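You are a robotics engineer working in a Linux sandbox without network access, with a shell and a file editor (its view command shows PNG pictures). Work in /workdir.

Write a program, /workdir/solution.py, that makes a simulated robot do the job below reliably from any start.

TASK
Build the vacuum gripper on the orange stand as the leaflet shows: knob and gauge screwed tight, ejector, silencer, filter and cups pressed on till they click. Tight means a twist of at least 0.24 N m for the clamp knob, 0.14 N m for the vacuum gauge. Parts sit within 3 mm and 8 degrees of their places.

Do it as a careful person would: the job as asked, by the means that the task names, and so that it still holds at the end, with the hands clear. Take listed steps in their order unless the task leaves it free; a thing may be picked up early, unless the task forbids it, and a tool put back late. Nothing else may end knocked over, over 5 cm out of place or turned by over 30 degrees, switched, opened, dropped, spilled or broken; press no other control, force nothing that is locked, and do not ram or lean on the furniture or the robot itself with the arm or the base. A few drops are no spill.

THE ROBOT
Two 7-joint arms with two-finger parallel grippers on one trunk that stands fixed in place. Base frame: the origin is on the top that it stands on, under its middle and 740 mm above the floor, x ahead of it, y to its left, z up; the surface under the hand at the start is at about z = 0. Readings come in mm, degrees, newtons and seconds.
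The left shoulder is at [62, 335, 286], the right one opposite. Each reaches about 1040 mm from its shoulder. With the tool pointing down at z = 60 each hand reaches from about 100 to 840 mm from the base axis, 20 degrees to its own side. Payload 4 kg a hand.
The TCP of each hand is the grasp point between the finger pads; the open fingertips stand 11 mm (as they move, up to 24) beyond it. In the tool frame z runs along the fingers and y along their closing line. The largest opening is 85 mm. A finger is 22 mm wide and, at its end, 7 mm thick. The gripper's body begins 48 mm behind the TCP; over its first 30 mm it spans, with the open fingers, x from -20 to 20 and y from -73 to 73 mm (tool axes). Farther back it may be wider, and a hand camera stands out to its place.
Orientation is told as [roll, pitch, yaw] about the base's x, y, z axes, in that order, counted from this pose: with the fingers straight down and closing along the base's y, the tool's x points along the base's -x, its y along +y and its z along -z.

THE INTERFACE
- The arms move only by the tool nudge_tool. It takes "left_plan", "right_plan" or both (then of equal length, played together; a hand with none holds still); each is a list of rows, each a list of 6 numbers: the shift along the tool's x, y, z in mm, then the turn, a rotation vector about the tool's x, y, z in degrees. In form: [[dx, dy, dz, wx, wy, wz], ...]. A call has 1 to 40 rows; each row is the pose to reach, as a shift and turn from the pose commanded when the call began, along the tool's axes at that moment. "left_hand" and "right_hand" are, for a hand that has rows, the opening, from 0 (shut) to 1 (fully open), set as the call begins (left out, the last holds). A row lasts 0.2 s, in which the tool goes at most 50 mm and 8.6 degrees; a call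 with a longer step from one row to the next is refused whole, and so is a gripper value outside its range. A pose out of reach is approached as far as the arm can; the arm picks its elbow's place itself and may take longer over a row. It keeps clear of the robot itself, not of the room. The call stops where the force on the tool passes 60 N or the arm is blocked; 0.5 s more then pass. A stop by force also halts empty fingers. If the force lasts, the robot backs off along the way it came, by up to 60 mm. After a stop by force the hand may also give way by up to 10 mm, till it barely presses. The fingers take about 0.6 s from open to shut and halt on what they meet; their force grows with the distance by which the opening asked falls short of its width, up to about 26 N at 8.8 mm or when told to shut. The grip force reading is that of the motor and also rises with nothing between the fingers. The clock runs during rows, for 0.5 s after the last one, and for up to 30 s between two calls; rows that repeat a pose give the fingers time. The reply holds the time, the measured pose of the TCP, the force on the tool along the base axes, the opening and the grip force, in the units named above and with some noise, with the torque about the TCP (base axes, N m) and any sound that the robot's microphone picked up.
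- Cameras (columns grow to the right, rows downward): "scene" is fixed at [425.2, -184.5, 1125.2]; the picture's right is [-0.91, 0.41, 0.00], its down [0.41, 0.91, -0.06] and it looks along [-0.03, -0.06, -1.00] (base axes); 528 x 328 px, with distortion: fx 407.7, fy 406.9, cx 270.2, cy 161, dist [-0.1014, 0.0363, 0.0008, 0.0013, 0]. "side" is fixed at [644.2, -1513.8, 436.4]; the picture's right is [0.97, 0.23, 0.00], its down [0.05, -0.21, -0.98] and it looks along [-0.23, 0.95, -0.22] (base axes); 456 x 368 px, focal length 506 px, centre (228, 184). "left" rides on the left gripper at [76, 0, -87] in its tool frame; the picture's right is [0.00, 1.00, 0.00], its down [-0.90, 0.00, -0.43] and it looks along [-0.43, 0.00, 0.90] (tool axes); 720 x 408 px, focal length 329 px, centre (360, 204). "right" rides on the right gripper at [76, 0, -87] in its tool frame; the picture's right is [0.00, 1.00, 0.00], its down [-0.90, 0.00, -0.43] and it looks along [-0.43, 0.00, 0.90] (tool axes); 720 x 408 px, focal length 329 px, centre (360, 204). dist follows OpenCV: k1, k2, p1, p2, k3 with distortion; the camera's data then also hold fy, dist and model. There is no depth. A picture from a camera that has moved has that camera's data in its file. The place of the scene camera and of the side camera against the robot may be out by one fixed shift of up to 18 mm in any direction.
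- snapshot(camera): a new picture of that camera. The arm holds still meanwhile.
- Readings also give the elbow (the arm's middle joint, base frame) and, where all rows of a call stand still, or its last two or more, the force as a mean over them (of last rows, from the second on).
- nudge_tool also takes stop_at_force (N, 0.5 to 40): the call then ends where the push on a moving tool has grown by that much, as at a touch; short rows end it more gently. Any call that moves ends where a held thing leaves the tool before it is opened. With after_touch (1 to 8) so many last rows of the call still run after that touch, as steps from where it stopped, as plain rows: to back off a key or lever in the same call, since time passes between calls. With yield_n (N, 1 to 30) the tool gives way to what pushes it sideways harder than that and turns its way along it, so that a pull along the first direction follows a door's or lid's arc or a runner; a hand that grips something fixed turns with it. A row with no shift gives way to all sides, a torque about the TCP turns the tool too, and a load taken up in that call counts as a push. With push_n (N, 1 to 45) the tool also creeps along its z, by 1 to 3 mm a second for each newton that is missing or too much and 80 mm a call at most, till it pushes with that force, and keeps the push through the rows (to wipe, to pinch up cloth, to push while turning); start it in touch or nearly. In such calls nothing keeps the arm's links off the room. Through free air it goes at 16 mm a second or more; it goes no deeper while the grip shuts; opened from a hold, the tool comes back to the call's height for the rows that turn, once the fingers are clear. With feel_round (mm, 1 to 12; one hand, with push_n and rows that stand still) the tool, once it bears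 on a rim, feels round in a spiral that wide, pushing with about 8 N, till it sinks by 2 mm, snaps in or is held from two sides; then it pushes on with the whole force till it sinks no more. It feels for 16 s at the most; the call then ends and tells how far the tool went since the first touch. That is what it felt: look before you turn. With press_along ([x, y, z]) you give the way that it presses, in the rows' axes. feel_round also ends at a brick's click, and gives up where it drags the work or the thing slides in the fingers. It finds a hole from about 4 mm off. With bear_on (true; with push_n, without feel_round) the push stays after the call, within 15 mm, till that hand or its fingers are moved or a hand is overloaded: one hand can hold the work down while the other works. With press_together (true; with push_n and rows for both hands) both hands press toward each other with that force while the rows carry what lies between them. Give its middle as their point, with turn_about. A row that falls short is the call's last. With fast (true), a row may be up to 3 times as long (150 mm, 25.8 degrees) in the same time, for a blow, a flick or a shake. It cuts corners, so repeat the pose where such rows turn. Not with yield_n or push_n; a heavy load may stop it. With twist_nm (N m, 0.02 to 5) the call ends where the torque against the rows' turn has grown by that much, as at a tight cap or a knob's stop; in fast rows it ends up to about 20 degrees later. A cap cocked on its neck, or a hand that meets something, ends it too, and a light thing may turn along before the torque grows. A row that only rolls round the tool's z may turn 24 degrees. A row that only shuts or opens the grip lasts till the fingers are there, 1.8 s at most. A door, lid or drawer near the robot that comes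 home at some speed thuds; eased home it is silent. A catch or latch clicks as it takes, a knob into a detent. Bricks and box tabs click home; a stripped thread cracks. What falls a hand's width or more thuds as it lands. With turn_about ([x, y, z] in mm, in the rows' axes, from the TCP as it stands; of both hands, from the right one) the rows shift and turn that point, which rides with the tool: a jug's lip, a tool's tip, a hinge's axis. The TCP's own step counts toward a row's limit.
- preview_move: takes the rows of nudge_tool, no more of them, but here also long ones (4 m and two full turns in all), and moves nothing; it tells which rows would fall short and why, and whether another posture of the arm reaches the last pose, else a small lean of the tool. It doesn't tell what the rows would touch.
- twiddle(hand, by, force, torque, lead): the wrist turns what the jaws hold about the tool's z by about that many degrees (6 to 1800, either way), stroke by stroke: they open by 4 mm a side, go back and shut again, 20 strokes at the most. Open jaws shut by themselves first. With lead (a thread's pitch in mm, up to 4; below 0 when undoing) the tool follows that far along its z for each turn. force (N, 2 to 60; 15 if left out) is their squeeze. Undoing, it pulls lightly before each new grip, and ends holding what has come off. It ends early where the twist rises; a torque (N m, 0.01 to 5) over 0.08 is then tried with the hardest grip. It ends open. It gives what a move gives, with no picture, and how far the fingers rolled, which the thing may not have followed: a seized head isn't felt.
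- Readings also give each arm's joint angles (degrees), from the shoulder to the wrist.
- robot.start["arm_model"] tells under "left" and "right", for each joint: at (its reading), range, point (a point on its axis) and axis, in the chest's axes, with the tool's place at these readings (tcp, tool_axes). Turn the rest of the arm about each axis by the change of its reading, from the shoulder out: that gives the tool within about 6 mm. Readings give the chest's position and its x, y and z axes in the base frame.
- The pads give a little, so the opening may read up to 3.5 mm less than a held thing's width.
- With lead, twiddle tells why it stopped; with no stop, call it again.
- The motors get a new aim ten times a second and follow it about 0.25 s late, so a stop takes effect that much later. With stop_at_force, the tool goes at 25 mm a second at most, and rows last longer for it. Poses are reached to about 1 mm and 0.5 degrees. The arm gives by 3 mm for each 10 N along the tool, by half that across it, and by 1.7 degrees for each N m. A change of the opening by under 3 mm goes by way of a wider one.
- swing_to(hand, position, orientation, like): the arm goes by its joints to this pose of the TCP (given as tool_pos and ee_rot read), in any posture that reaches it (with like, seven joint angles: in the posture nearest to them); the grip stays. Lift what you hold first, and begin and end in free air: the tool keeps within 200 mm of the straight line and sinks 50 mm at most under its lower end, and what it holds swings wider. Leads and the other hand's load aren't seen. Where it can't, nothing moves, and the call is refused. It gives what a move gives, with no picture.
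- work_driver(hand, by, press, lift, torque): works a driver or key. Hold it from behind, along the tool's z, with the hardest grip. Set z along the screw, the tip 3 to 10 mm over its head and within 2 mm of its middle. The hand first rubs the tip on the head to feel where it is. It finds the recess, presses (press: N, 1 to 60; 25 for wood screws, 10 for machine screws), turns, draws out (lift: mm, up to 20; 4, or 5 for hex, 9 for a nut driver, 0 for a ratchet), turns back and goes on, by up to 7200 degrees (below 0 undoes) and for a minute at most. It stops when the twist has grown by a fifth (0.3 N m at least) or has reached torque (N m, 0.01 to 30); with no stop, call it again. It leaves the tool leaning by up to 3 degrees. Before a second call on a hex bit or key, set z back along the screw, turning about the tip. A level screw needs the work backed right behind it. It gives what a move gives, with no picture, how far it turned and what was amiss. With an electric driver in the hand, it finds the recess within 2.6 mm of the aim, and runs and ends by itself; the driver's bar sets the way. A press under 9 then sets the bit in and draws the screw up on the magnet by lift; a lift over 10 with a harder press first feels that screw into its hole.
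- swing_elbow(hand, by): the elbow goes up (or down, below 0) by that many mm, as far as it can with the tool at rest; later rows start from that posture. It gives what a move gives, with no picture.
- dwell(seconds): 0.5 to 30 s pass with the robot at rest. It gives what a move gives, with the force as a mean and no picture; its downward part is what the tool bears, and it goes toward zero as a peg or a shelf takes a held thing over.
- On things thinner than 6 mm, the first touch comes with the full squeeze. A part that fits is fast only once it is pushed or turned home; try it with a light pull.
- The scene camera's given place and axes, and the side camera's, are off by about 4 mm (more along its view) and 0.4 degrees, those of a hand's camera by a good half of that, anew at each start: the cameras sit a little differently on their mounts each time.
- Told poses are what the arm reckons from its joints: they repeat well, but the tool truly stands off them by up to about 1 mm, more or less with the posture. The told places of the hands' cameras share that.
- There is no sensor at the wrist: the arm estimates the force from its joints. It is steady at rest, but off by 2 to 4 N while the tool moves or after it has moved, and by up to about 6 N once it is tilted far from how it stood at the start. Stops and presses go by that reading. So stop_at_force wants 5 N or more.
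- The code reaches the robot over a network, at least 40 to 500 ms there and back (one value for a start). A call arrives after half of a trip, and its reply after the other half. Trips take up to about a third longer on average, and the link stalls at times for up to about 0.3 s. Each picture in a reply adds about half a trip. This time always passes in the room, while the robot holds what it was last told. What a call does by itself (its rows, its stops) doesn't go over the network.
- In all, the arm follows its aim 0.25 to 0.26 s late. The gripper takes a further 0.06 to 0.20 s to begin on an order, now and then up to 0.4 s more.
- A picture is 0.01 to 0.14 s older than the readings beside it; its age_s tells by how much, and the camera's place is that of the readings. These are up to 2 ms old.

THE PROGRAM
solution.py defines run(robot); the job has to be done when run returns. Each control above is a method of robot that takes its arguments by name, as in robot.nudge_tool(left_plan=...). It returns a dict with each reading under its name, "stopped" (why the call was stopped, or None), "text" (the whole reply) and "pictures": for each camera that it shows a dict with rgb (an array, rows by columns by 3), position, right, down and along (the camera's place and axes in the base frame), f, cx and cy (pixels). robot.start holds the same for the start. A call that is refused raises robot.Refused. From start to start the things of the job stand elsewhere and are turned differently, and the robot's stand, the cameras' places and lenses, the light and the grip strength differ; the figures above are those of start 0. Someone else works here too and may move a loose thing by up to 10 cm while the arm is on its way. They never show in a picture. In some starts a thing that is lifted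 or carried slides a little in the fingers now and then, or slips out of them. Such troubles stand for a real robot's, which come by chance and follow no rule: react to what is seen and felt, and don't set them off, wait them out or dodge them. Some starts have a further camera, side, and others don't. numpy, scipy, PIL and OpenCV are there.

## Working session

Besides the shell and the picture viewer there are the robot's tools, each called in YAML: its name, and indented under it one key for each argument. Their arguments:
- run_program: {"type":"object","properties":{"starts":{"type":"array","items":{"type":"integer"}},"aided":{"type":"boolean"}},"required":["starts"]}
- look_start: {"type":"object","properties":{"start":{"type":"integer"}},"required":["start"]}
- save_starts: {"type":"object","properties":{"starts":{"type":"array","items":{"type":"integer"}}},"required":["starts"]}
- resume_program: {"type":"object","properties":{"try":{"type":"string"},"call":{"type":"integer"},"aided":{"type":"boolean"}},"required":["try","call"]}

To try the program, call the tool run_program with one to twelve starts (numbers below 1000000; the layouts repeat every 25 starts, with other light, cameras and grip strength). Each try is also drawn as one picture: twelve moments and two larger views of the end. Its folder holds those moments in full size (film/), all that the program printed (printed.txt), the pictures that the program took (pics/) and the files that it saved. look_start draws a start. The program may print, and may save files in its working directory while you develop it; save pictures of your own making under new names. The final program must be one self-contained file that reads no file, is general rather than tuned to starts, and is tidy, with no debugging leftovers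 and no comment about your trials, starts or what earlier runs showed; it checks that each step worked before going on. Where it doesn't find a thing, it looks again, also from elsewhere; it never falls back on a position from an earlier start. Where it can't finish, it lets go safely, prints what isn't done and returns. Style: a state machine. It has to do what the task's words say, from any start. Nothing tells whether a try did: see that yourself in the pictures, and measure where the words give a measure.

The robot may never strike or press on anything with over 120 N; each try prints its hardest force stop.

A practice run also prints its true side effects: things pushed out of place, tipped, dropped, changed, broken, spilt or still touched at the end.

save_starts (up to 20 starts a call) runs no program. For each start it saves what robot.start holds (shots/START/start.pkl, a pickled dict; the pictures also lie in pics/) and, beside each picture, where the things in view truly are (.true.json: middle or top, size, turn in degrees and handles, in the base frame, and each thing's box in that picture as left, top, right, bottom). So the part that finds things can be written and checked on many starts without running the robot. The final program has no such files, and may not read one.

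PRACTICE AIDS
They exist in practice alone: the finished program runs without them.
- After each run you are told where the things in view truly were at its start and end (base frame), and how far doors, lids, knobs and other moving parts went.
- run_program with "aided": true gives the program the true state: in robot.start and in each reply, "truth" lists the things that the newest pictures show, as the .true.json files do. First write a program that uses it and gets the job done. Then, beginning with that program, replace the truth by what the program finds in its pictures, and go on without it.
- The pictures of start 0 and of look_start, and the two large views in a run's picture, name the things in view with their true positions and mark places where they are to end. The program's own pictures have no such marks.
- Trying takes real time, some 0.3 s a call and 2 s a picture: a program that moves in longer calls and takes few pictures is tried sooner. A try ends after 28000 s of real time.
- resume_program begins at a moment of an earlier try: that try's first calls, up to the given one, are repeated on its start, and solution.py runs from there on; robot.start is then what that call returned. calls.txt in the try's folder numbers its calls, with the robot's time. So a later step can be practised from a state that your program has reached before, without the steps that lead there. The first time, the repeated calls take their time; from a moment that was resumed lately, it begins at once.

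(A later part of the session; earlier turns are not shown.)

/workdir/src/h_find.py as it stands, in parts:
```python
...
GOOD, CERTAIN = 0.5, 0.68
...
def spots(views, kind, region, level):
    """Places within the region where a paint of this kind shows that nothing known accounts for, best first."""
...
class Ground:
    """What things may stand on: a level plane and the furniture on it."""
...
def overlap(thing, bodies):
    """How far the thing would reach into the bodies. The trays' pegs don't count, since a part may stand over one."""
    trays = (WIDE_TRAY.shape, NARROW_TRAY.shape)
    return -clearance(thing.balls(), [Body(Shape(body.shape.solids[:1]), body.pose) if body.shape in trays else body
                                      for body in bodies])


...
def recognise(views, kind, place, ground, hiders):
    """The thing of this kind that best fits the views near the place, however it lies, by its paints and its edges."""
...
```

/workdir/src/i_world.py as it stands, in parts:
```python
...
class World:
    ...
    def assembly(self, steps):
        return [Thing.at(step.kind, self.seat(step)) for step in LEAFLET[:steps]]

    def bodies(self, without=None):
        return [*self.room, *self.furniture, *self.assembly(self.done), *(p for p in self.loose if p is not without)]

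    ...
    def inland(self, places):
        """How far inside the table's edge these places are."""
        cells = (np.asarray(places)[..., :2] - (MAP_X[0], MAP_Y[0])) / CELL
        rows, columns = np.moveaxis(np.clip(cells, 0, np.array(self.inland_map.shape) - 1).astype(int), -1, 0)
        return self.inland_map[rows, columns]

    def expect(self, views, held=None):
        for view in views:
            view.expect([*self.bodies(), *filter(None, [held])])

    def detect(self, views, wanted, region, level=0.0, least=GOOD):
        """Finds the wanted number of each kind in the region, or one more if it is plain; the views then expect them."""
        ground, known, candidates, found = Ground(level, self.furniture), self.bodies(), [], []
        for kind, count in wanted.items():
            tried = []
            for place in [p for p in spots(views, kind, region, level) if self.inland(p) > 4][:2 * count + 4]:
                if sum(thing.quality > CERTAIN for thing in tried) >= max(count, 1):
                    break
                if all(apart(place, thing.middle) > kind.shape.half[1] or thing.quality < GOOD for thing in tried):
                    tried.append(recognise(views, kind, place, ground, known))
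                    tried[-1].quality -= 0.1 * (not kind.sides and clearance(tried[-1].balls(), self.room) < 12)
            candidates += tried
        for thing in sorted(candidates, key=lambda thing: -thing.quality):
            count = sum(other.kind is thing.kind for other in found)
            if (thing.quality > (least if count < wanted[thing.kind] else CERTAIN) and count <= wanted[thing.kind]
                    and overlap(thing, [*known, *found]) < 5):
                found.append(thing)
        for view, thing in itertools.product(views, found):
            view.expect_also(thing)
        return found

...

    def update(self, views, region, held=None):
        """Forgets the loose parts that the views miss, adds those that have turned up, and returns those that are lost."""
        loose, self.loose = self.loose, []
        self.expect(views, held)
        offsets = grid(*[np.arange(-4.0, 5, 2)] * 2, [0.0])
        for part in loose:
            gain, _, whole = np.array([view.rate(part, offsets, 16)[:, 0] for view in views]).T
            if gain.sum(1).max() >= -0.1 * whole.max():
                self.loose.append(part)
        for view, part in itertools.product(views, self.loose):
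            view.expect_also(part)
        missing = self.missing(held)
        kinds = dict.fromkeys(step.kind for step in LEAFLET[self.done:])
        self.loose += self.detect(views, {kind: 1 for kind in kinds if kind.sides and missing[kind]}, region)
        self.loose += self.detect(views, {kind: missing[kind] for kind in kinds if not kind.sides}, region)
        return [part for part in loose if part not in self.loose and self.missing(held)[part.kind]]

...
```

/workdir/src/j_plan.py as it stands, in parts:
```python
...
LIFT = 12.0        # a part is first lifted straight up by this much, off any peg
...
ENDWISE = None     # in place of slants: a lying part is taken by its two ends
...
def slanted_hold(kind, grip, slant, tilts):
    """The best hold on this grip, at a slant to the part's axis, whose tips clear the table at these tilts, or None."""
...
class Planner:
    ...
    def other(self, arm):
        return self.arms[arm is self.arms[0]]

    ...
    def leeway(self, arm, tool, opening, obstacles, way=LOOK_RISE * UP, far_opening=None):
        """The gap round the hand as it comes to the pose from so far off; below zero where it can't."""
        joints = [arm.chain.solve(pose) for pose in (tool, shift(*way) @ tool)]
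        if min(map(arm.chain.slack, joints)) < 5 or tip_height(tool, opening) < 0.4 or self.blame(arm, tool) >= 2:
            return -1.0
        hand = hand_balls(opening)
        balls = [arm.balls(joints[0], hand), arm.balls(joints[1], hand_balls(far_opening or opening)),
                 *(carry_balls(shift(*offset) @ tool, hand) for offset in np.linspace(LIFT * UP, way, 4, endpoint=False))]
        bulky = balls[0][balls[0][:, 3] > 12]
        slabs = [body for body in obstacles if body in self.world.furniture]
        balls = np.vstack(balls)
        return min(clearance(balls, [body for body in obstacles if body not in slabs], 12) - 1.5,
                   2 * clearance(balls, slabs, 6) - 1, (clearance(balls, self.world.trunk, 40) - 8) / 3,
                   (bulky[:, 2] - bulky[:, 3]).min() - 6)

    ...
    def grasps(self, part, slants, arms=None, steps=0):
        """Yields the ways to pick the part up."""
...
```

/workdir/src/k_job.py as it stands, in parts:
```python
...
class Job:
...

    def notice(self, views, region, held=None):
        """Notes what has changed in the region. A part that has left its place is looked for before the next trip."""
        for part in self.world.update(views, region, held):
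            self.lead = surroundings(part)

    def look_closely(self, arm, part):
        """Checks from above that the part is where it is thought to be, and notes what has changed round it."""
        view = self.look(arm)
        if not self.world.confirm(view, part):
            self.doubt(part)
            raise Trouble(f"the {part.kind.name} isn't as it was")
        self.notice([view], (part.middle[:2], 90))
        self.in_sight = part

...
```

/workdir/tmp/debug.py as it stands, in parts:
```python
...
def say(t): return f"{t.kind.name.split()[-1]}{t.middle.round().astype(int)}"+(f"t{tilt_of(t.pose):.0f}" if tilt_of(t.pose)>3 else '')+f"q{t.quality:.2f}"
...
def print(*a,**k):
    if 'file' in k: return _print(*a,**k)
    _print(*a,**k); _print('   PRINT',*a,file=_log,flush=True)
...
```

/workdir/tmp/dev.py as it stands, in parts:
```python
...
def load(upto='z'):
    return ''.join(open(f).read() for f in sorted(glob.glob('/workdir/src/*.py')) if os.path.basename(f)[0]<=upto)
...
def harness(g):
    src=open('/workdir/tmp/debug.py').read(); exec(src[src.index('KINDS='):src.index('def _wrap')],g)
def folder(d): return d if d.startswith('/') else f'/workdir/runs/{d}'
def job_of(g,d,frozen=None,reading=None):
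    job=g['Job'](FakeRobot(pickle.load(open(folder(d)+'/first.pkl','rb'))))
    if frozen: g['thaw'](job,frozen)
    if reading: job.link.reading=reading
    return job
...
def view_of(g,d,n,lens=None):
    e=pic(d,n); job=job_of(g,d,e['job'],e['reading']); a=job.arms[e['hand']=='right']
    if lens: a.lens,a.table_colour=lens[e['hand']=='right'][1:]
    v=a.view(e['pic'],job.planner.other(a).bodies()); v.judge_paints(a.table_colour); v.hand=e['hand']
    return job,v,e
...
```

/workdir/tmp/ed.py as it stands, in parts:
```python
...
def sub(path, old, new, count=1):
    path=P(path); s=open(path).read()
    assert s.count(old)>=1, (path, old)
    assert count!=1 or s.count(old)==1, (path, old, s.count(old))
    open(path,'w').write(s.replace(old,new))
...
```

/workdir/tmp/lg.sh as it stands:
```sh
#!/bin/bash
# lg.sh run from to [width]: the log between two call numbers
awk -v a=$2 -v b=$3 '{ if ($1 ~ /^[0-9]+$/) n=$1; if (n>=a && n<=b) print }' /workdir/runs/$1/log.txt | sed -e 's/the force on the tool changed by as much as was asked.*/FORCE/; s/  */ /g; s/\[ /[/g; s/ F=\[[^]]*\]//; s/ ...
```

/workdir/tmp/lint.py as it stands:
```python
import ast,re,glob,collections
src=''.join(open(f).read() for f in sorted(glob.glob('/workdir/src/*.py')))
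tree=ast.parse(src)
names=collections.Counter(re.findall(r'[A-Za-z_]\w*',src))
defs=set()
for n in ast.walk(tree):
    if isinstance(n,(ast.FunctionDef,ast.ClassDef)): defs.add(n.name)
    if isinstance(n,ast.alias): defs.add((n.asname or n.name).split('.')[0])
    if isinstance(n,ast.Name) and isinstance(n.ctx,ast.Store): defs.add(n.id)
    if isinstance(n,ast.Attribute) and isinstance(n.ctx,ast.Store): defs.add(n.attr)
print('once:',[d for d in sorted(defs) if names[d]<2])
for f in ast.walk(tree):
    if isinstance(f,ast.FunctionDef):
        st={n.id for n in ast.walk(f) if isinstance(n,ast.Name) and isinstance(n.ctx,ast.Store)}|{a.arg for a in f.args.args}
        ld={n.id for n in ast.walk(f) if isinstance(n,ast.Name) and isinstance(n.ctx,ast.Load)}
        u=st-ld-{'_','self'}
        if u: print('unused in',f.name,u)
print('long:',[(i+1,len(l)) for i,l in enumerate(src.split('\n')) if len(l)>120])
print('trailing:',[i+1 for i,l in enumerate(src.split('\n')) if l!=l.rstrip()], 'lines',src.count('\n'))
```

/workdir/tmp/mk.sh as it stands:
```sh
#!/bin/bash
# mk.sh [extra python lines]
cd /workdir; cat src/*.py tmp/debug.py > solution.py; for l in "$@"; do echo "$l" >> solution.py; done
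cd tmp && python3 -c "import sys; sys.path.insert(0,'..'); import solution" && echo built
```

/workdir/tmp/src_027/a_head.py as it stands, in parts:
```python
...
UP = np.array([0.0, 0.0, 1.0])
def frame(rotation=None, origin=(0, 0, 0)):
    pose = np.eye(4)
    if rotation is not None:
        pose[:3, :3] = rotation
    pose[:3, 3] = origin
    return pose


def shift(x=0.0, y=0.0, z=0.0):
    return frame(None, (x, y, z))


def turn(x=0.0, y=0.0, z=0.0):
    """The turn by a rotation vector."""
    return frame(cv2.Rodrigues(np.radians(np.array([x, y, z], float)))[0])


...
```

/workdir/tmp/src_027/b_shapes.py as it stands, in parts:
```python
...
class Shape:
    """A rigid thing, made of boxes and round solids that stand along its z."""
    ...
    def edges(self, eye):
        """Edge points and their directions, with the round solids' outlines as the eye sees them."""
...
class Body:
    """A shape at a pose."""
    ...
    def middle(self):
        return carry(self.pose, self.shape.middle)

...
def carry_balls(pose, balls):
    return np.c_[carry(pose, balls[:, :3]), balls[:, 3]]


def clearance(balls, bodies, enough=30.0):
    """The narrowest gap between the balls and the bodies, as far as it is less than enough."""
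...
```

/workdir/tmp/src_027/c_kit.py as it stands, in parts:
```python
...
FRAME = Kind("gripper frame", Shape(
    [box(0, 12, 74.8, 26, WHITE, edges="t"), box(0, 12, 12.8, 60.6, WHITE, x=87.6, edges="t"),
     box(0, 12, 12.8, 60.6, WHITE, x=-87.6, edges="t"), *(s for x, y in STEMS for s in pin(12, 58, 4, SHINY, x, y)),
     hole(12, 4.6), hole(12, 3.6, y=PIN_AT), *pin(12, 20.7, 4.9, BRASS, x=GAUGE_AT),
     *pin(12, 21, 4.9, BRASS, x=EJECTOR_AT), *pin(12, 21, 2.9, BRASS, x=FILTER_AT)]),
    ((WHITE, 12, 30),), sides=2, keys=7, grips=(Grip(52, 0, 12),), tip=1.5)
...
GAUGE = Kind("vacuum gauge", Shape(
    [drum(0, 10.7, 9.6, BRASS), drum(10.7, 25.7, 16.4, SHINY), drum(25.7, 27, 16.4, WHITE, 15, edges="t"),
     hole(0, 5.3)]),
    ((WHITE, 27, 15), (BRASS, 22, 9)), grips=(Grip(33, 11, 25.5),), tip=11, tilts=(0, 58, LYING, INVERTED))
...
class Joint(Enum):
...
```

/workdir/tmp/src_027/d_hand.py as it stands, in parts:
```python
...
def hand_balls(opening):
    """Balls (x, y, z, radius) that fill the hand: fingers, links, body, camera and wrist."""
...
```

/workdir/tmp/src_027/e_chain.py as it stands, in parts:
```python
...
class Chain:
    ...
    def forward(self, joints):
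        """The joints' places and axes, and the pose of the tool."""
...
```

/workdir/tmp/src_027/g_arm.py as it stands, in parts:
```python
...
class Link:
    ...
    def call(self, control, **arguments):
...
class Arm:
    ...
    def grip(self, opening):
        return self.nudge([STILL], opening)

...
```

```bash
cd /workdir/tmp && cat > t_fr.py <<'E'
from dev import *
import numpy as np
g={}; exec(load(),g); harness(g); globals().update({k:v for k,v in g.items() if not k.startswith('__')})
np.set_printoptions(suppress=True,precision=1,linewidth=200)
for d,N,P in (('029_start716',[46,47,48,49],(378,49)),('029_start723',[32,33,34,35],(381,-150)),('029_start713',[26,27,28,29],(291,175))):
    R=[view_of(g,d,n) for n in N]; job=R[-1][0]; V=[r[1] for r in R]; w=job.world
    w.expect(V); reg=(w.stand.middle[:2],200)
    S=spots(V,FRAME,reg,0.0); print(d,'spots',[s.round() for s in S[:6]],[w.inland(s) for s in S[:6]], [t for t in R[0][2]['truth'] if 'frame' in t['name']])
    for p in S[:3]:
        t=recognise(V,FRAME,p,Ground(0.0,w.furniture),w.bodies())
        print('  ',say(t),'overlap',[(type(b).__name__,getattr(b,'kind',None) and b.kind.name,round(overlap(t,[b]),1)) for b in w.bodies() if overlap(t,[b])>0])
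E
OMP_NUM_THREADS=1 python3 t_fr.py
```

```text
029_start716 spots [array([315.,  -4.]), array([426., 110.])] [np.float64(255.0), np.float64(255.0)] [{'name': 'gripper frame', 'centre': [378.0, 49.0, 35.0], 'size': [202.0, 122.0, 58.0], 'yaw': -131.0, 'tilt': 5, 'foot_top_z': [0.0, 69.0]}]
   frame[378  49  34]t5q0.71 overlap [('Body', None, 6.5), ('Body', None, 2.1), ('Thing', 'ejector', 14.1)]
   frame[378  49  34]t5q0.71 overlap [('Body', None, 6.5), ('Body', None, 2.1), ('Thing', 'ejector', 14.1)]
029_start723 spots [array([ 375., -229.]), array([381., -73.]), array([ 381., -178.])] [np.float64(255.0), np.float64(255.0), np.float64(255.0)] [{'name': 'gripper frame', 'centre': [381.0, -150.0, 29.0], 'size': [202.0, 122.0, 58.0], 'yaw': -93.0, 'tilt': 0, 'foot_top_z': [0.0, 58.0]}]
   frame[ 381 -150   29]q0.89 overlap [('Thing', 'silencer', 11.9)]
   frame[ 381 -150   29]q0.89 overlap [('Thing', 'silencer', 11.9)]
   frame[ 381 -150   29]q0.89 overlap [('Thing', 'silencer', 11.9)]
029_start713 spots [array([216., 128.]), array([351., 218.]), array([270., 158.]), array([459.,   5.]), array([384., -58.])] [np.float64(255.0), np.float64(255.0), np.float64(255.0), np.float64(178.0), np.float64(187.0)] [{'name': 'gripper frame', 'centre': [291.0, 175.0, 36.0], 'size': [202.0, 122.0, 58.0], 'yaw': -143.0, 'tilt': 6, 'foot_top_z': [0.0, 72.0]}]
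   frame[291 175  36]t5q0.80 overlap [('Thing', 'washer', 2.6)]
   frame[291 175  36]t5q0.80 overlap [('Thing', 'washer', 2.6)]
   frame[291 175  36]t5q0.80 overlap [('Thing', 'washer', 2.6)]
```

```bash
cd /workdir/tmp && export OMP_NUM_THREADS=1 && python3 t_end.py 029 703 704 705 719 722
```

```text
029_start703 INJECTED stem sleeve [100.9   4.8 195. ] [138, 139, 140, 141, 142, 143, 144] [['sleeve[275 374 18]q0.89', 'sleeve[174 321 18]q0.82', 'sleeve[ 317 -117 9]t90q0.58'], ['sleeve[ 314 -129 18]q0.54'], ['sleeve[ 314 -129 18]q0.59'], ['sleeve[ 317 -120 9]t90q0.50']] []
   true [312.0, -121.0, 8.0]
029_start704 INJECTED vacuum gauge [ 60.7  40.3 141.1] [49, 50, 51, 52, 53, 54] [['gauge[ 501 -330 15]t58q0.64'], ['gauge[ 502 -332 15]t58q0.60'], ['gauge[ 502 -332 16]t58q0.62'], ['gauge[ 501 -332 15]t58q0.60']] []
   true [501.0, -332.0, 15.0]
029_start705 INJECTED silencer [-22.4 -10.8 159.1] [44, 45, 46, 47, 48, 49, 50, 51] [['silencer[340 -79 76]q0.74'], ['silencer[340 -79 76]q0.69'], ['silencer[340 -79 76]q0.79'], ['silencer[340 -77 76]q0.73']] []
   true [341.0, -78.0, 76.0]
029_start719 INJECTED washer [-57.   -0.5 144.7] [30, 31, 32, 33, 34, 35, 36] [[], [], [], []] []
   true [353.0, -141.0, 71.0]
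029_start722 INJECTED suction cup [ 65.3  -4.  182.2] [90, 91, 92, 93, 94, 95, 96, 97, 98] [['cup[ 287 -261 14]q0.86', 'cup[ 536 -284 15]q0.80', 'cup[170 -60 14]q0.78'], [], [], []] []
   true [348.0, -166.0, 105.0]
```

View /workdir/tmp/show.png

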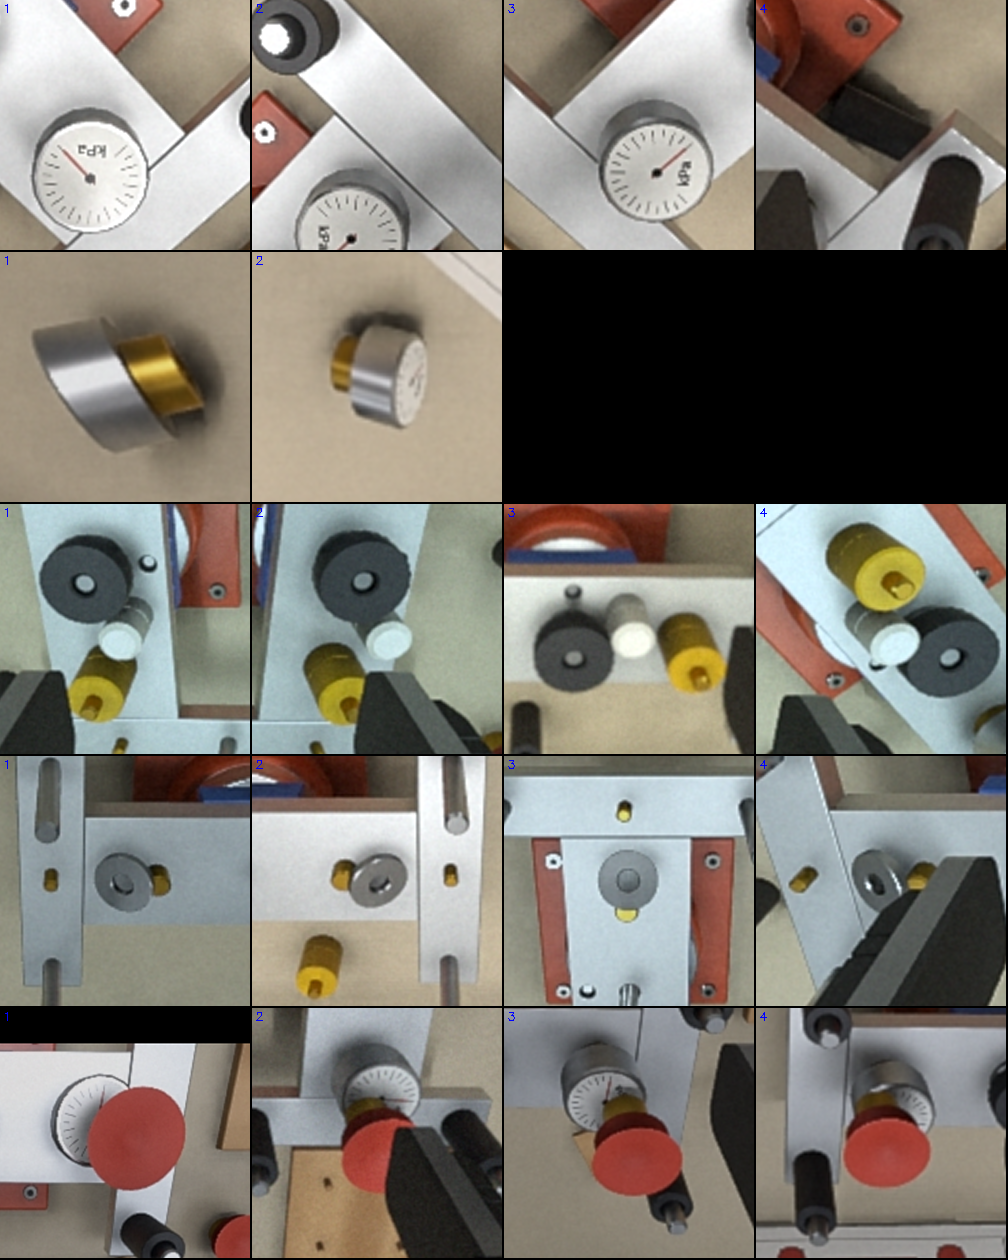

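```bash
cd /workdir/tmp && ./lg.sh 029_start704 378 700 230 | grep -v " swing \| nudge \|picture" | head -40; ls ../runs/029_start704/s0[34]*
```

```text
 stand[352 -99 41]q0.73 tray[383 -344 7]q0.81 tray[386 158 8]q0.77 rest[251 -185 6]q0.84 cup[284 -456 14]q0.87 cup[172 -318 15]q0.81 filter[295 -272 15]q0.80 ejector[219 -92 18]q0.78 sleeve[481 182 18]q0.74 sleeve[263 294 18]q0.72
== choose (step 4, call 388)
 plan right gauge[501 -332 16]t58q0.61 slant 50 open 47 gap 6 -> [510. -360. 0.1] cpu 4.4
== approach (step 4, call 388)
== choose (step 4, call 392)
== search (step 4, call 392)
 stand[352 -99 41]q0.73 tray[383 -344 7]q0.81 tray[386 158 8]q0.77 rest[251 -185 6]q0.84 cup[284 -456 14]q0.87 cup[172 -318 15]q0.81 filter[295 -272 15]q0.80 ejector[219 -92 18]q0.78 sleeve[481 182 18]q0.74 sleeve[263 294 18]q0.72
== choose (step 4, call 404)
 plan right gauge[501 -332 16]t58q0.59 slant 50 open 47 gap 6 -> [510. -360. 0.1] cpu 4.1
== approach (step 4, call 404)
== choose (step 4, call 408)
== search (step 4, call 408)
 stand[352 -99 41]q0.73 tray[383 -344 7]q0.81 tray[386 158 8]q0.77 rest[251 -185 6]q0.84 cup[284 -456 14]q0.87 cup[172 -318 15]q0.81 filter[295 -272 15]q0.80 ejector[219 -92 18]q0.78 sleeve[481 182 18]q0.74 sleeve[263 294 18]q0.72
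== choose (step 4, call 418)
 plan right gauge[502 -332 15]t58q0.63 slant 50 open 47 gap 5 -> [510. -360. 0.1] cpu 3.2
== approach (step 4, call 418)
== choose (step 4, call 422)
== search (step 4, call 422)
 stand[352 -99 41]q0.73 tray[383 -344 7]q0.81 tray[386 158 8]q0.77 rest[251 -185 6]q0.84 cup[284 -456 14]q0.87 cup[172 -318 15]q0.81 filter[295 -272 15]q0.80 ejector[219 -92 18]q0.78 sleeve[481 182 18]q0.74 sleeve[263 294 18]q0.72
== choose (step 4, call 432)
 PRINT Not done: vacuum gauge, ejector, silencer, air filter, stem sleeve, stem sleeve, stem sleeve, stem sleeve, suction cup, suction cup, suction cup, suction cup.
../runs/029_start704/s0306_approach.pkl
../runs/029_start704/s0306_choose.pkl
../runs/029_start704/s0310_choose.pkl
../runs/029_start704/s0310_search.pkl
../runs/029_start704/s0320_approach.pkl
../runs/029_start704/s0320_choose.pkl
../runs/029_start704/s0324_choose.pkl
../runs/029_start704/s0324_search.pkl
../runs/029_start704/s0332_approach.pkl
../runs/029_start704/s0332_choose.pkl
../runs/029_start704/s0336_choose.pkl
../runs/029_start704/s0336_search.pkl
../runs/029_start704/s0344_approach.pkl
../runs/029_start704/s0344_choose.pkl
../runs/029_start704/s0348_choose.pkl
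../runs/029_start704/s0348_search.pkl
../runs/029_start704/s0356_approach.pkl
../runs/029_start704/s0356_choose.pkl
../runs/029_start704/s0360_choose.pkl
../runs/029_start704/s0360_search.pkl
../runs/029_start704/s0372_approach.pkl
../runs/029_start704/s0372_choose.pkl
../runs/029_start704/s0376_choose.pkl
../runs/029_start704/s0376_search.pkl
../runs/029_start704/s0388_approach.pkl
../runs/029_start704/s0388_choose.pkl
../runs/029_start704/s0392_choose.pkl
../runs/029_start704/s0392_search.pkl
../runs/029_start704/s0404_approach.pkl
../runs/029_start704/s0404_choose.pkl
../runs/029_start704/s0408_choose.pkl
../runs/029_start704/s0408_search.pkl
../runs/029_start704/s0418_approach.pkl
../runs/029_start704/s0418_choose.pkl
../runs/029_start704/s0422_choose.pkl
../runs/029_start704/s0422_search.pkl
../runs/029_start704/s0432_choose.pkl
```

```bash
cd /workdir/tmp && cat > t_704.py <<'E'
from dev import *
import numpy as np
g={}; exec(load(),g); harness(g); globals().update({k:v for k,v in g.items() if not k.startswith('__')})
np.set_printoptions(suppress=True,precision=1,linewidth=200)
d='029_start704'
for s in ('s0310_choose','s0392_choose'):
    J=pickle.load(open(f'{folder(d)}/{s}.pkl','rb'))['job']; job=job_of(g,d,J)
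    print(s,job.lead,[say(t) for t in job.world.loose])
    for p in job.world.loose:
        if p.kind is GAUGE:
            print(p.pose, [len(list(job.planner.grasps(p,sl))) for sl in ([0], [15, 30, 40, 50], [130, 140], [90, 70, 110], [180, 165, 150], ENDWISE)])
E
OMP_NUM_THREADS=1 python3 t_704.py; ./lg.sh 029_start704 270 325 230 | grep -v " swing "
```

```text
s0310_choose (array([ 500.9, -331.8]), 143.42428419879437) ['cup[ 284 -456   14]q0.87', 'cup[ 172 -318   15]q0.81', 'filter[ 295 -272   15]q0.80', 'ejector[219 -92  18]q0.78', 'sleeve[481 182  18]q0.74', 'sleeve[263 294  18]q0.72', 'sleeve[354 241  27]q0.65', 'sleeve[448 -57  18]q0.63', 'silencer[ 450 -139   12]q0.75', 'cup[ 230 -259   13]q0.92', 'cup[310  80  13]q0.92']
s0392_choose (array([ 501.1, -331.9]), 143.42428419879437) ['cup[ 284 -456   14]q0.87', 'cup[ 172 -318   15]q0.81', 'filter[ 295 -272   15]q0.80', 'ejector[219 -92  18]q0.78', 'sleeve[481 182  18]q0.74', 'sleeve[263 294  18]q0.72', 'sleeve[354 241  27]q0.65', 'sleeve[448 -57  18]q0.63', 'silencer[ 450 -139   12]q0.75', 'cup[ 230 -259   13]q0.92', 'cup[310  80  13]q0.92']
 271 picture 52 left search
 273 picture 53 left search
 278 picture 54 right search
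 stand[352 -99 41]q0.73 tray[383 -344 7]q0.81 tray[386 158 8]q0.77 rest[251 -185 6]q0.84 cup[284 -456 14]q0.87 cup[172 -318 15]q0.81 filter[295 -272 15]q0.80 ejector[219 -92 18]q0.78 sleeve[481 182 18]q0.74 sleeve[263 294 18]q0.72
== choose (step 4, call 278)
 plan right gauge[501 -330 15]t58q0.64 slant 50 open 47 gap 5 -> [510. -360. 0.1] cpu 4.3
== approach (step 4, call 278)
 279 nudge r {'right_hand': 0.66} p=[429.7 30. 189.8] r=[0.2 0.2 179.8] w=56.4 
 281 nudge r p=[506.3 -328.8 90.6] r=[0. -7.9 -164.9] w=56.4 
 282 picture 55 right approach
== choose (step 4, call 282)
== search (step 4, call 282)
 283 nudge r p=[506.3 -328.8 171.7] r=[0. -7.7 -164.9] w=56.4 
 284 nudge r {'right_hand': 1} p=[506.4 -329. 170.4] r=[0. -7.8 -164.9] w=85.3 
 286 picture 56 right search
 288 picture 57 right search
 290 picture 58 right search
 292 picture 59 right search
 stand[352 -99 41]q0.73 tray[383 -344 7]q0.81 tray[386 158 8]q0.77 rest[251 -185 6]q0.84 cup[284 -456 14]q0.87 cup[172 -318 15]q0.81 filter[295 -272 15]q0.80 ejector[219 -92 18]q0.78 sleeve[481 182 18]q0.74 sleeve[263 294 18]q0.72
== choose (step 4, call 292)
 plan right gauge[502 -332 15]t58q0.60 slant 50 open 47 gap 5 -> [510. -360. 0.] cpu 5.1
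== approach (step 4, call 292)
 293 nudge r {'right_hand': 0.66} p=[417.1 -426.7 210. ] r=[-0.2 0. 134.9] w=56.4 
 295 nudge r p=[506.8 -330.5 91.2] r=[0.1 -8. -164.3] w=56.4 
 296 picture 60 right approach
== choose (step 4, call 296)
== search (step 4, call 296)
 297 nudge r p=[507.1 -330.1 172. ] r=[0.2 -7.9 -164.3] w=56.4 
 298 nudge r {'right_hand': 1} p=[507.1 -330.2 171.7] r=[0.2 -7.9 -164.3] w=85.3 
 300 picture 61 right search
 302 picture 62 right search
 304 picture 63 right search
 306 picture 64 right search
 stand[352 -99 41]q0.73 tray[383 -344 7]q0.81 tray[386 158 8]q0.77 rest[251 -185 6]q0.84 cup[284 -456 14]q0.87 cup[172 -318 15]q0.81 filter[295 -272 15]q0.80 ejector[219 -92 18]q0.78 sleeve[481 182 18]q0.74 sleeve[263 294 18]q0.72
== choose (step 4, call 306)
 plan right gauge[502 -332 16]t58q0.62 slant 50 open 47 gap 5 -> [510. -360. 0.1] cpu 4.5
== approach (step 4, call 306)
 307 nudge r {'right_hand': 0.66} p=[417.1 -426.3 209.9] r=[-0.1 0. 134.8] w=56.4 
 309 nudge r p=[507.3 -330. 91.5] r=[0.2 -7.9 -164.4] w=56.4 
 310 picture 65 right approach
== choose (step 4, call 310)
== search (step 4, call 310)
 311 nudge r p=[507.1 -330.5 172. ] r=[0.2 -7.8 -164.4] w=56.4 
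 312 nudge r {'right_hand': 1} p=[507.1 -330.5 171.7] r=[0.2 -7.8 -164.4] w=85.3 
 314 picture 66 right search
 316 picture 67 right search
 318 picture 68 right search
 320 picture 69 right search
 stand[352 -99 41]q0.73 tray[383 -344 7]q0.81 tray[386 158 8]q0.77 rest[251 -185 6]q0.84 cup[284 -456 14]q0.87 cup[172 -318 15]q0.81 filter[295 -272 15]q0.80 ejector[219 -92 18]q0.78 sleeve[481 182 18]q0.74 sleeve[263 294 18]q0.72
== choose (step 4, call 320)
 plan right gauge[501 -332 15]t58q0.60 slant 50 open 47 gap 5 -> [510. -360. 0.1] cpu 4.1
== approach (step 4, call 320)
 321 nudge r {'right_hand': 0.66} p=[416.7 -426.1 210.2] r=[-0.3 0.1 134.9] w=56.4 
 323 nudge r p=[507.3 -330.3 91.1] r=[0.1 -8.2 -164.5] w=56.4 
 324 picture 70 right approach
== choose (step 4, call 324)
== search (step 4, call 324)
 325 nudge r p=[507. -329.9 171.4] r=[0.1 -8.1 -164.5] w=56.4 
```

```bash
cd /workdir/tmp && cat ed.py && python3 - <<'E'
from ed import *
sub('i_world','''    def update(self, views, region, held=None):
        """Forgets the loose parts that the views miss, adds those that have turned up, and returns those that are lost."""
''','''    def update(self, views, region, held=None, confirmed=None):
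        """Forgets the loose parts that the views miss, adds those that have turned up, and returns the lost ones."""
''')
sub('i_world','''            if gain.sum(1).max() >= -0.1 * whole.max():
''','''            if part is confirmed or gain.sum(1).max() >= -0.1 * whole.max():
''')
sub('i_world','''        self.loose += self.detect(views, {kind: 1 for kind in kinds if kind.sides and missing[kind]}, region)
''','''        large = self.detect(views, {kind: 1 for kind in kinds if kind.sides and missing[kind]}, region)
        self.loose = [part for part in self.loose if part is confirmed or overlap(part, large) < 5] + large
        missing = self.missing(held)
''')
sub('i_world','''            count = sum(other.kind is thing.kind for other in found)
            if (thing.quality > (least if count < wanted[thing.kind] else CERTAIN) and count <= wanted[thing.kind]
                    and overlap(thing, [*known, *found]) < 5):
''','''            count = sum(other.kind is thing.kind for other in found)
            displaced = self.loose if thing.kind.sides and thing.quality > CERTAIN else ()
            if (thing.quality > (least if count < wanted[thing.kind] else CERTAIN) and count <= wanted[thing.kind]
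                    and overlap(thing, [body for body in known + found if body not in displaced]) < 5):
''')
sub('k_job','''    def notice(self, views, region, held=None):
        """Notes what has changed in the region. A part that has left its place is looked for before the next trip."""
        for part in self.world.update(views, region, held):
''','''    def notice(self, views, region, held=None, confirmed=None):
        """Notes what has changed in the region. A part that has left its place is looked for before the next trip."""
        for part in self.world.update(views, region, held, confirmed):
''')
sub('k_job','''        self.notice([view], (part.middle[:2], 90))
''','''        self.notice([view], (part.middle[:2], 90), confirmed=part)
''')
E
python3 lint.py; ./mk.sh "RESUME=('029_start704','s0278_choose')"
```

```text
def P(path): return path if '.' in path else f'/workdir/src/{path}.py'
def sub(path, old, new, count=1):
    path=P(path); s=open(path).read()
    assert s.count(old)>=1, (path, old)
    assert count!=1 or s.count(old)==1, (path, old, s.count(old))
    open(path,'w').write(s.replace(old,new))
def between(path, a, b, new):
    path=P(path); s=open(path).read(); i=s.index(a); j=s.index(b,i) if b else len(s)
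    open(path,'w').write(s[:i]+new+s[j:])
once: ['align', 'approach', 'choose', 'insert', 'press', 'recover', 'retake', 'screw', 'search', 'set_down', 'survey', 'verify']
long: [(166, 123), (857, 121), (883, 121), (1119, 122), (1125, 121), (1252, 121), (1335, 122), (1452, 122), (1461, 121), (1464, 122), (1516, 122), (1644, 122), (1965, 121), (2086, 122), (2116, 121)]
trailing: [] lines 2174
built
```

resume_program:
  try: "029_start704"
  call: 278

```text
start 704: the program ran to its end; ended at 1441 s after 285 calls; force stops 0; side effects: none; picture: runs/030_start704/film.png
truly, at the start (base frame, mm): adapter plate middle [136.0, -196.0, 6.0], turned -82.0 degrees; gripper frame middle [156.0, 61.0, 29.0], turned -69.0 degrees; washer middle [252.0, -187.0, 15.0], turned -96.0 degrees; stem sleeve middle [482.0, 182.0, 18.0], turned 105.0 degrees; stem sleeve middle [355.0, 241.0, 27.0], turned -112.0 degrees; stem sleeve middle [265.0, 293.0, 18.0], turned 163.0 degrees; stem sleeve middle [448.0, -59.0, 18.0], turned 60.0 degrees; clamp knob middle [524.0, -446.0, 8.0], turned -157.0 degrees; vacuum gauge middle [179.0, -490.0, 14.0], turned 5.0 degrees; ejector middle [219.0, -94.0, 17.0], turned -138.0 degrees; silencer middle [416.0, -212.0, 12.0], turned 85.0 degrees; air filter middle [296.0, -272.0, 16.0], turned 8.0 degrees; suction cup middle [405.0, 16.0, 14.0], turned 45.0 degrees; suction cup middle [284.0, -456.0, 14.0], turned -140.0 degrees; suction cup middle [342.0, -194.0, 14.0], turned 122.0 degrees; suction cup middle [172.0, -318.0, 14.0], turned -140.0 degrees
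truly, at the end (base frame, mm): adapter plate middle [352.0, -100.0, 46.0], turned -90.0 degrees; gripper frame middle [352.0, -100.0, 81.0], turned -90.0 degrees; washer middle [352.0, -100.0, 66.0], turned -96.0 degrees; stem sleeve middle [400.0, -188.0, 82.0], turned -46.0 degrees; stem sleeve middle [401.0, -12.0, 82.0], turned 83.0 degrees; stem sleeve middle [305.0, -188.0, 82.0], turned -61.0 degrees; stem sleeve middle [305.0, -13.0, 82.0], turned 61.0 degrees; clamp knob middle [352.0, -100.0, 76.0], turned 175.0 degrees; vacuum gauge middle [353.0, -158.0, 78.0], turned 84.0 degrees; ejector middle [352.0, -54.0, 81.0], turned -138.0 degrees; silencer middle [352.0, -54.0, 102.0], turned 85.0 degrees; air filter middle [352.0, -12.0, 80.0], turned -112.0 degrees; suction cup middle [401.0, -188.0, 114.0], turned -120.0 degrees; suction cup middle [400.0, -12.0, 114.0], turned 55.0 degrees; suction cup middle [305.0, -188.0, 114.0], turned 122.0 degrees; suction cup middle [304.0, -12.0, 114.0], turned 160.0 degrees
The vacuum gauge is on.
The ejector is on.
The silencer is on.
The air filter is on.
The stem sleeve is on.
The stem sleeve is on.
The stem sleeve is on.
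The stem sleeve is on.
The suction cup is on.
The suction cup is on.
The suction cup is on.
The suction cup is on.
The vacuum gripper is built.
```

```bash
cd /workdir && cat src/*.py | awk 'length>120 {print NR": "$0}'
```

```text
166:         return max(s.x * x + s.y * y + height * z + (radius * math.hypot(x, y) if s.round else s.a * abs(x) + s.b * abs(y))
857:             path = [self.chain.forward(posture)[2] for posture in np.linspace(start, joints, count)[1:-1]] + [target] * 3
883:         if np.linalg.norm(path[:, None] - chord, axis=2).min(1).max() > 170 or path[:, 2].min() < chord[:, 2].min() - 40:
1119:     key, rest = (Body(Shape(solids), pose) for solids in (kind.shape.solids[-kind.keys:], kind.shape.solids[:-kind.keys]))
1125:     """The thing with its edges fitted, and turned by its sides till its holes and pins are where the views show them."""
1252:         """Finds the wanted number of each kind in the region, or one more if it is plain; the views then expect them."""
1335:         """Adds the missing parts that have fallen onto what is built. No paint sets a white one off against the frame."""
1452:     """Yields the part's pose, rolled or turned end for end where that looks the same, a hold, its width and next tilt."""
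1461:         holds = ((slanted_hold(kind, grip, slant, (round(tilt) * (tilt > 45), goal)), grip.width) for grip in kind.grips)
1464:                 yield (pose, turn(z=roll) @ side, width, goal) if kind.sides else (pose @ turn(z=roll), side, width, goal)
1516:                  *(carry_balls(shift(*offset) @ tool, hand) for offset in np.linspace(LIFT * UP, way, 4, endpoint=False))]
1644:         neighbours = [other for other in world.loose if other not in parts and clearance(other.balls(), crowded, 50) < 50]
1965:         """Looks afresh where a part has gone missing or, with no such lead, all over the table; then on the assembly."""
2086:             stopped = self.link.call("twiddle", hand=arm.name, by=1080, force=15, torque=step.twist, lead=1.25)["stopped"]
2116:             if share > 0.4 and height < 4 if self.felt_home else step.joint is Joint.LAID and share > 0.6 and height < 2:
```

```bash
cd /workdir/tmp && python3 - <<'E'
from ed import *
sub('b_shapes','''        return max(s.x * x + s.y * y + height * z + (radius * math.hypot(x, y) if s.round else s.a * abs(x) + s.b * abs(y))
''','''        return max(s.x * x + s.y * y + height * z
                   + (radius * math.hypot(x, y) if s.round else s.a * abs(x) + s.b * abs(y))
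''')
sub('g_arm','''            path = [self.chain.forward(posture)[2] for posture in np.linspace(start, joints, count)[1:-1]] + [target] * 3
''','''            path = [self.chain.forward(posture)[2] for posture in np.linspace(start, joints, count)[1:-1]]
            path += [target] * 3
''')
sub('g_arm','''        if np.linalg.norm(path[:, None] - chord, axis=2).min(1).max() > 170 or path[:, 2].min() < chord[:, 2].min() - 40:
''','''        stray = np.linalg.norm(path[:, None] - chord, axis=2).min(1).max()
        if stray > 170 or path[:, 2].min() < chord[:, 2].min() - 40:
''')
sub('h_find','''    key, rest = (Body(Shape(solids), pose) for solids in (kind.shape.solids[-kind.keys:], kind.shape.solids[:-kind.keys]))
''','''    solids = kind.shape.solids
    key, rest = Body(Shape(solids[-kind.keys:]), pose), Body(Shape(solids[:-kind.keys]), pose)
''')
sub('h_find','''"""The thing with its edges fitted, and turned by its sides till its holes and pins are where the views show them."""''','''"""The thing with its edges fitted, turned so that its holes and pins are where the views show them."""''')
sub('i_world','''"""Finds the wanted number of each kind in the region, or one more if it is plain; the views then expect them."""''','''"""Finds so many of each kind in the region, or one more if it is plain; the views then expect them."""''')
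sub('i_world','''"""Adds the missing parts that have fallen onto what is built. No paint sets a white one off against the frame."""''','''"""Adds the missing parts that lie on what is built. On the frame, the white ones show only by their edges."""''')
sub('j_plan','''"""Yields the part's pose, rolled or turned end for end where that looks the same, a hold, its width and next tilt."""''','''"""Yields the part's pose (any that looks the same), a hold on it, its width there and its next tilt."""''')
sub('j_plan','''        holds = ((slanted_hold(kind, grip, slant, (round(tilt) * (tilt > 45), goal)), grip.width) for grip in kind.grips)
''','''        tilts = round(tilt) * (tilt > 45), goal
        holds = ((slanted_hold(kind, grip, slant, tilts), grip.width) for grip in kind.grips)
''')
sub('j_plan','''                yield (pose, turn(z=roll) @ side, width, goal) if kind.sides else (pose @ turn(z=roll), side, width, goal)
''','''                if kind.sides:
                    yield pose, turn(z=roll) @ side, width, goal
                else:
                    yield pose @ turn(z=roll), side, width, goal
''')
sub('j_plan','''        hand = hand_balls(opening)
        balls = [arm.balls(joints[0], hand), arm.balls(joints[1], hand_balls(far_opening or opening)),
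                 *(carry_balls(shift(*offset) @ tool, hand) for offset in np.linspace(LIFT * UP, way, 4, endpoint=False))]
''','''        hand, offsets = hand_balls(opening), np.linspace(LIFT * UP, way, 4, endpoint=False)
        balls = [arm.balls(joints[0], hand), arm.balls(joints[1], hand_balls(far_opening or opening)),
                 *(carry_balls(shift(*offset) @ tool, hand) for offset in offsets)]
''')
sub('j_plan','''        neighbours = [other for other in world.loose if other not in parts and clearance(other.balls(), crowded, 50) < 50]
''','''        neighbours = [other for other in world.loose
                      if other not in parts and clearance(other.balls(), crowded, 50) < 50]
''')
sub('k_job','''"""Looks afresh where a part has gone missing or, with no such lead, all over the table; then on the assembly."""''','''"""Looks afresh where a part went missing or, with no such lead, all over the table; then on the assembly."""''')
sub('k_job','''            stopped = self.link.call("twiddle", hand=arm.name, by=1080, force=15, torque=step.twist, lead=1.25)["stopped"]
            arm.aim = arm.pose
''','''            reply = self.link.call("twiddle", hand=arm.name, by=1080, force=15, torque=step.twist, lead=1.25)
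            arm.aim, stopped = arm.pose, reply["stopped"]
''')
sub('k_job','''            if share > 0.4 and height < 4 if self.felt_home else step.joint is Joint.LAID and share > 0.6 and height < 2:
''','''            lies_home = step.joint is Joint.LAID and share > 0.6 and height < 2
            if lies_home or self.felt_home and share > 0.4 and height < 4:
''')
E
python3 lint.py; ./mk.sh
```

```text
once: ['align', 'approach', 'choose', 'insert', 'press', 'recover', 'retake', 'screw', 'search', 'set_down', 'survey', 'verify']
long: []
trailing: [] lines 2184
built
```

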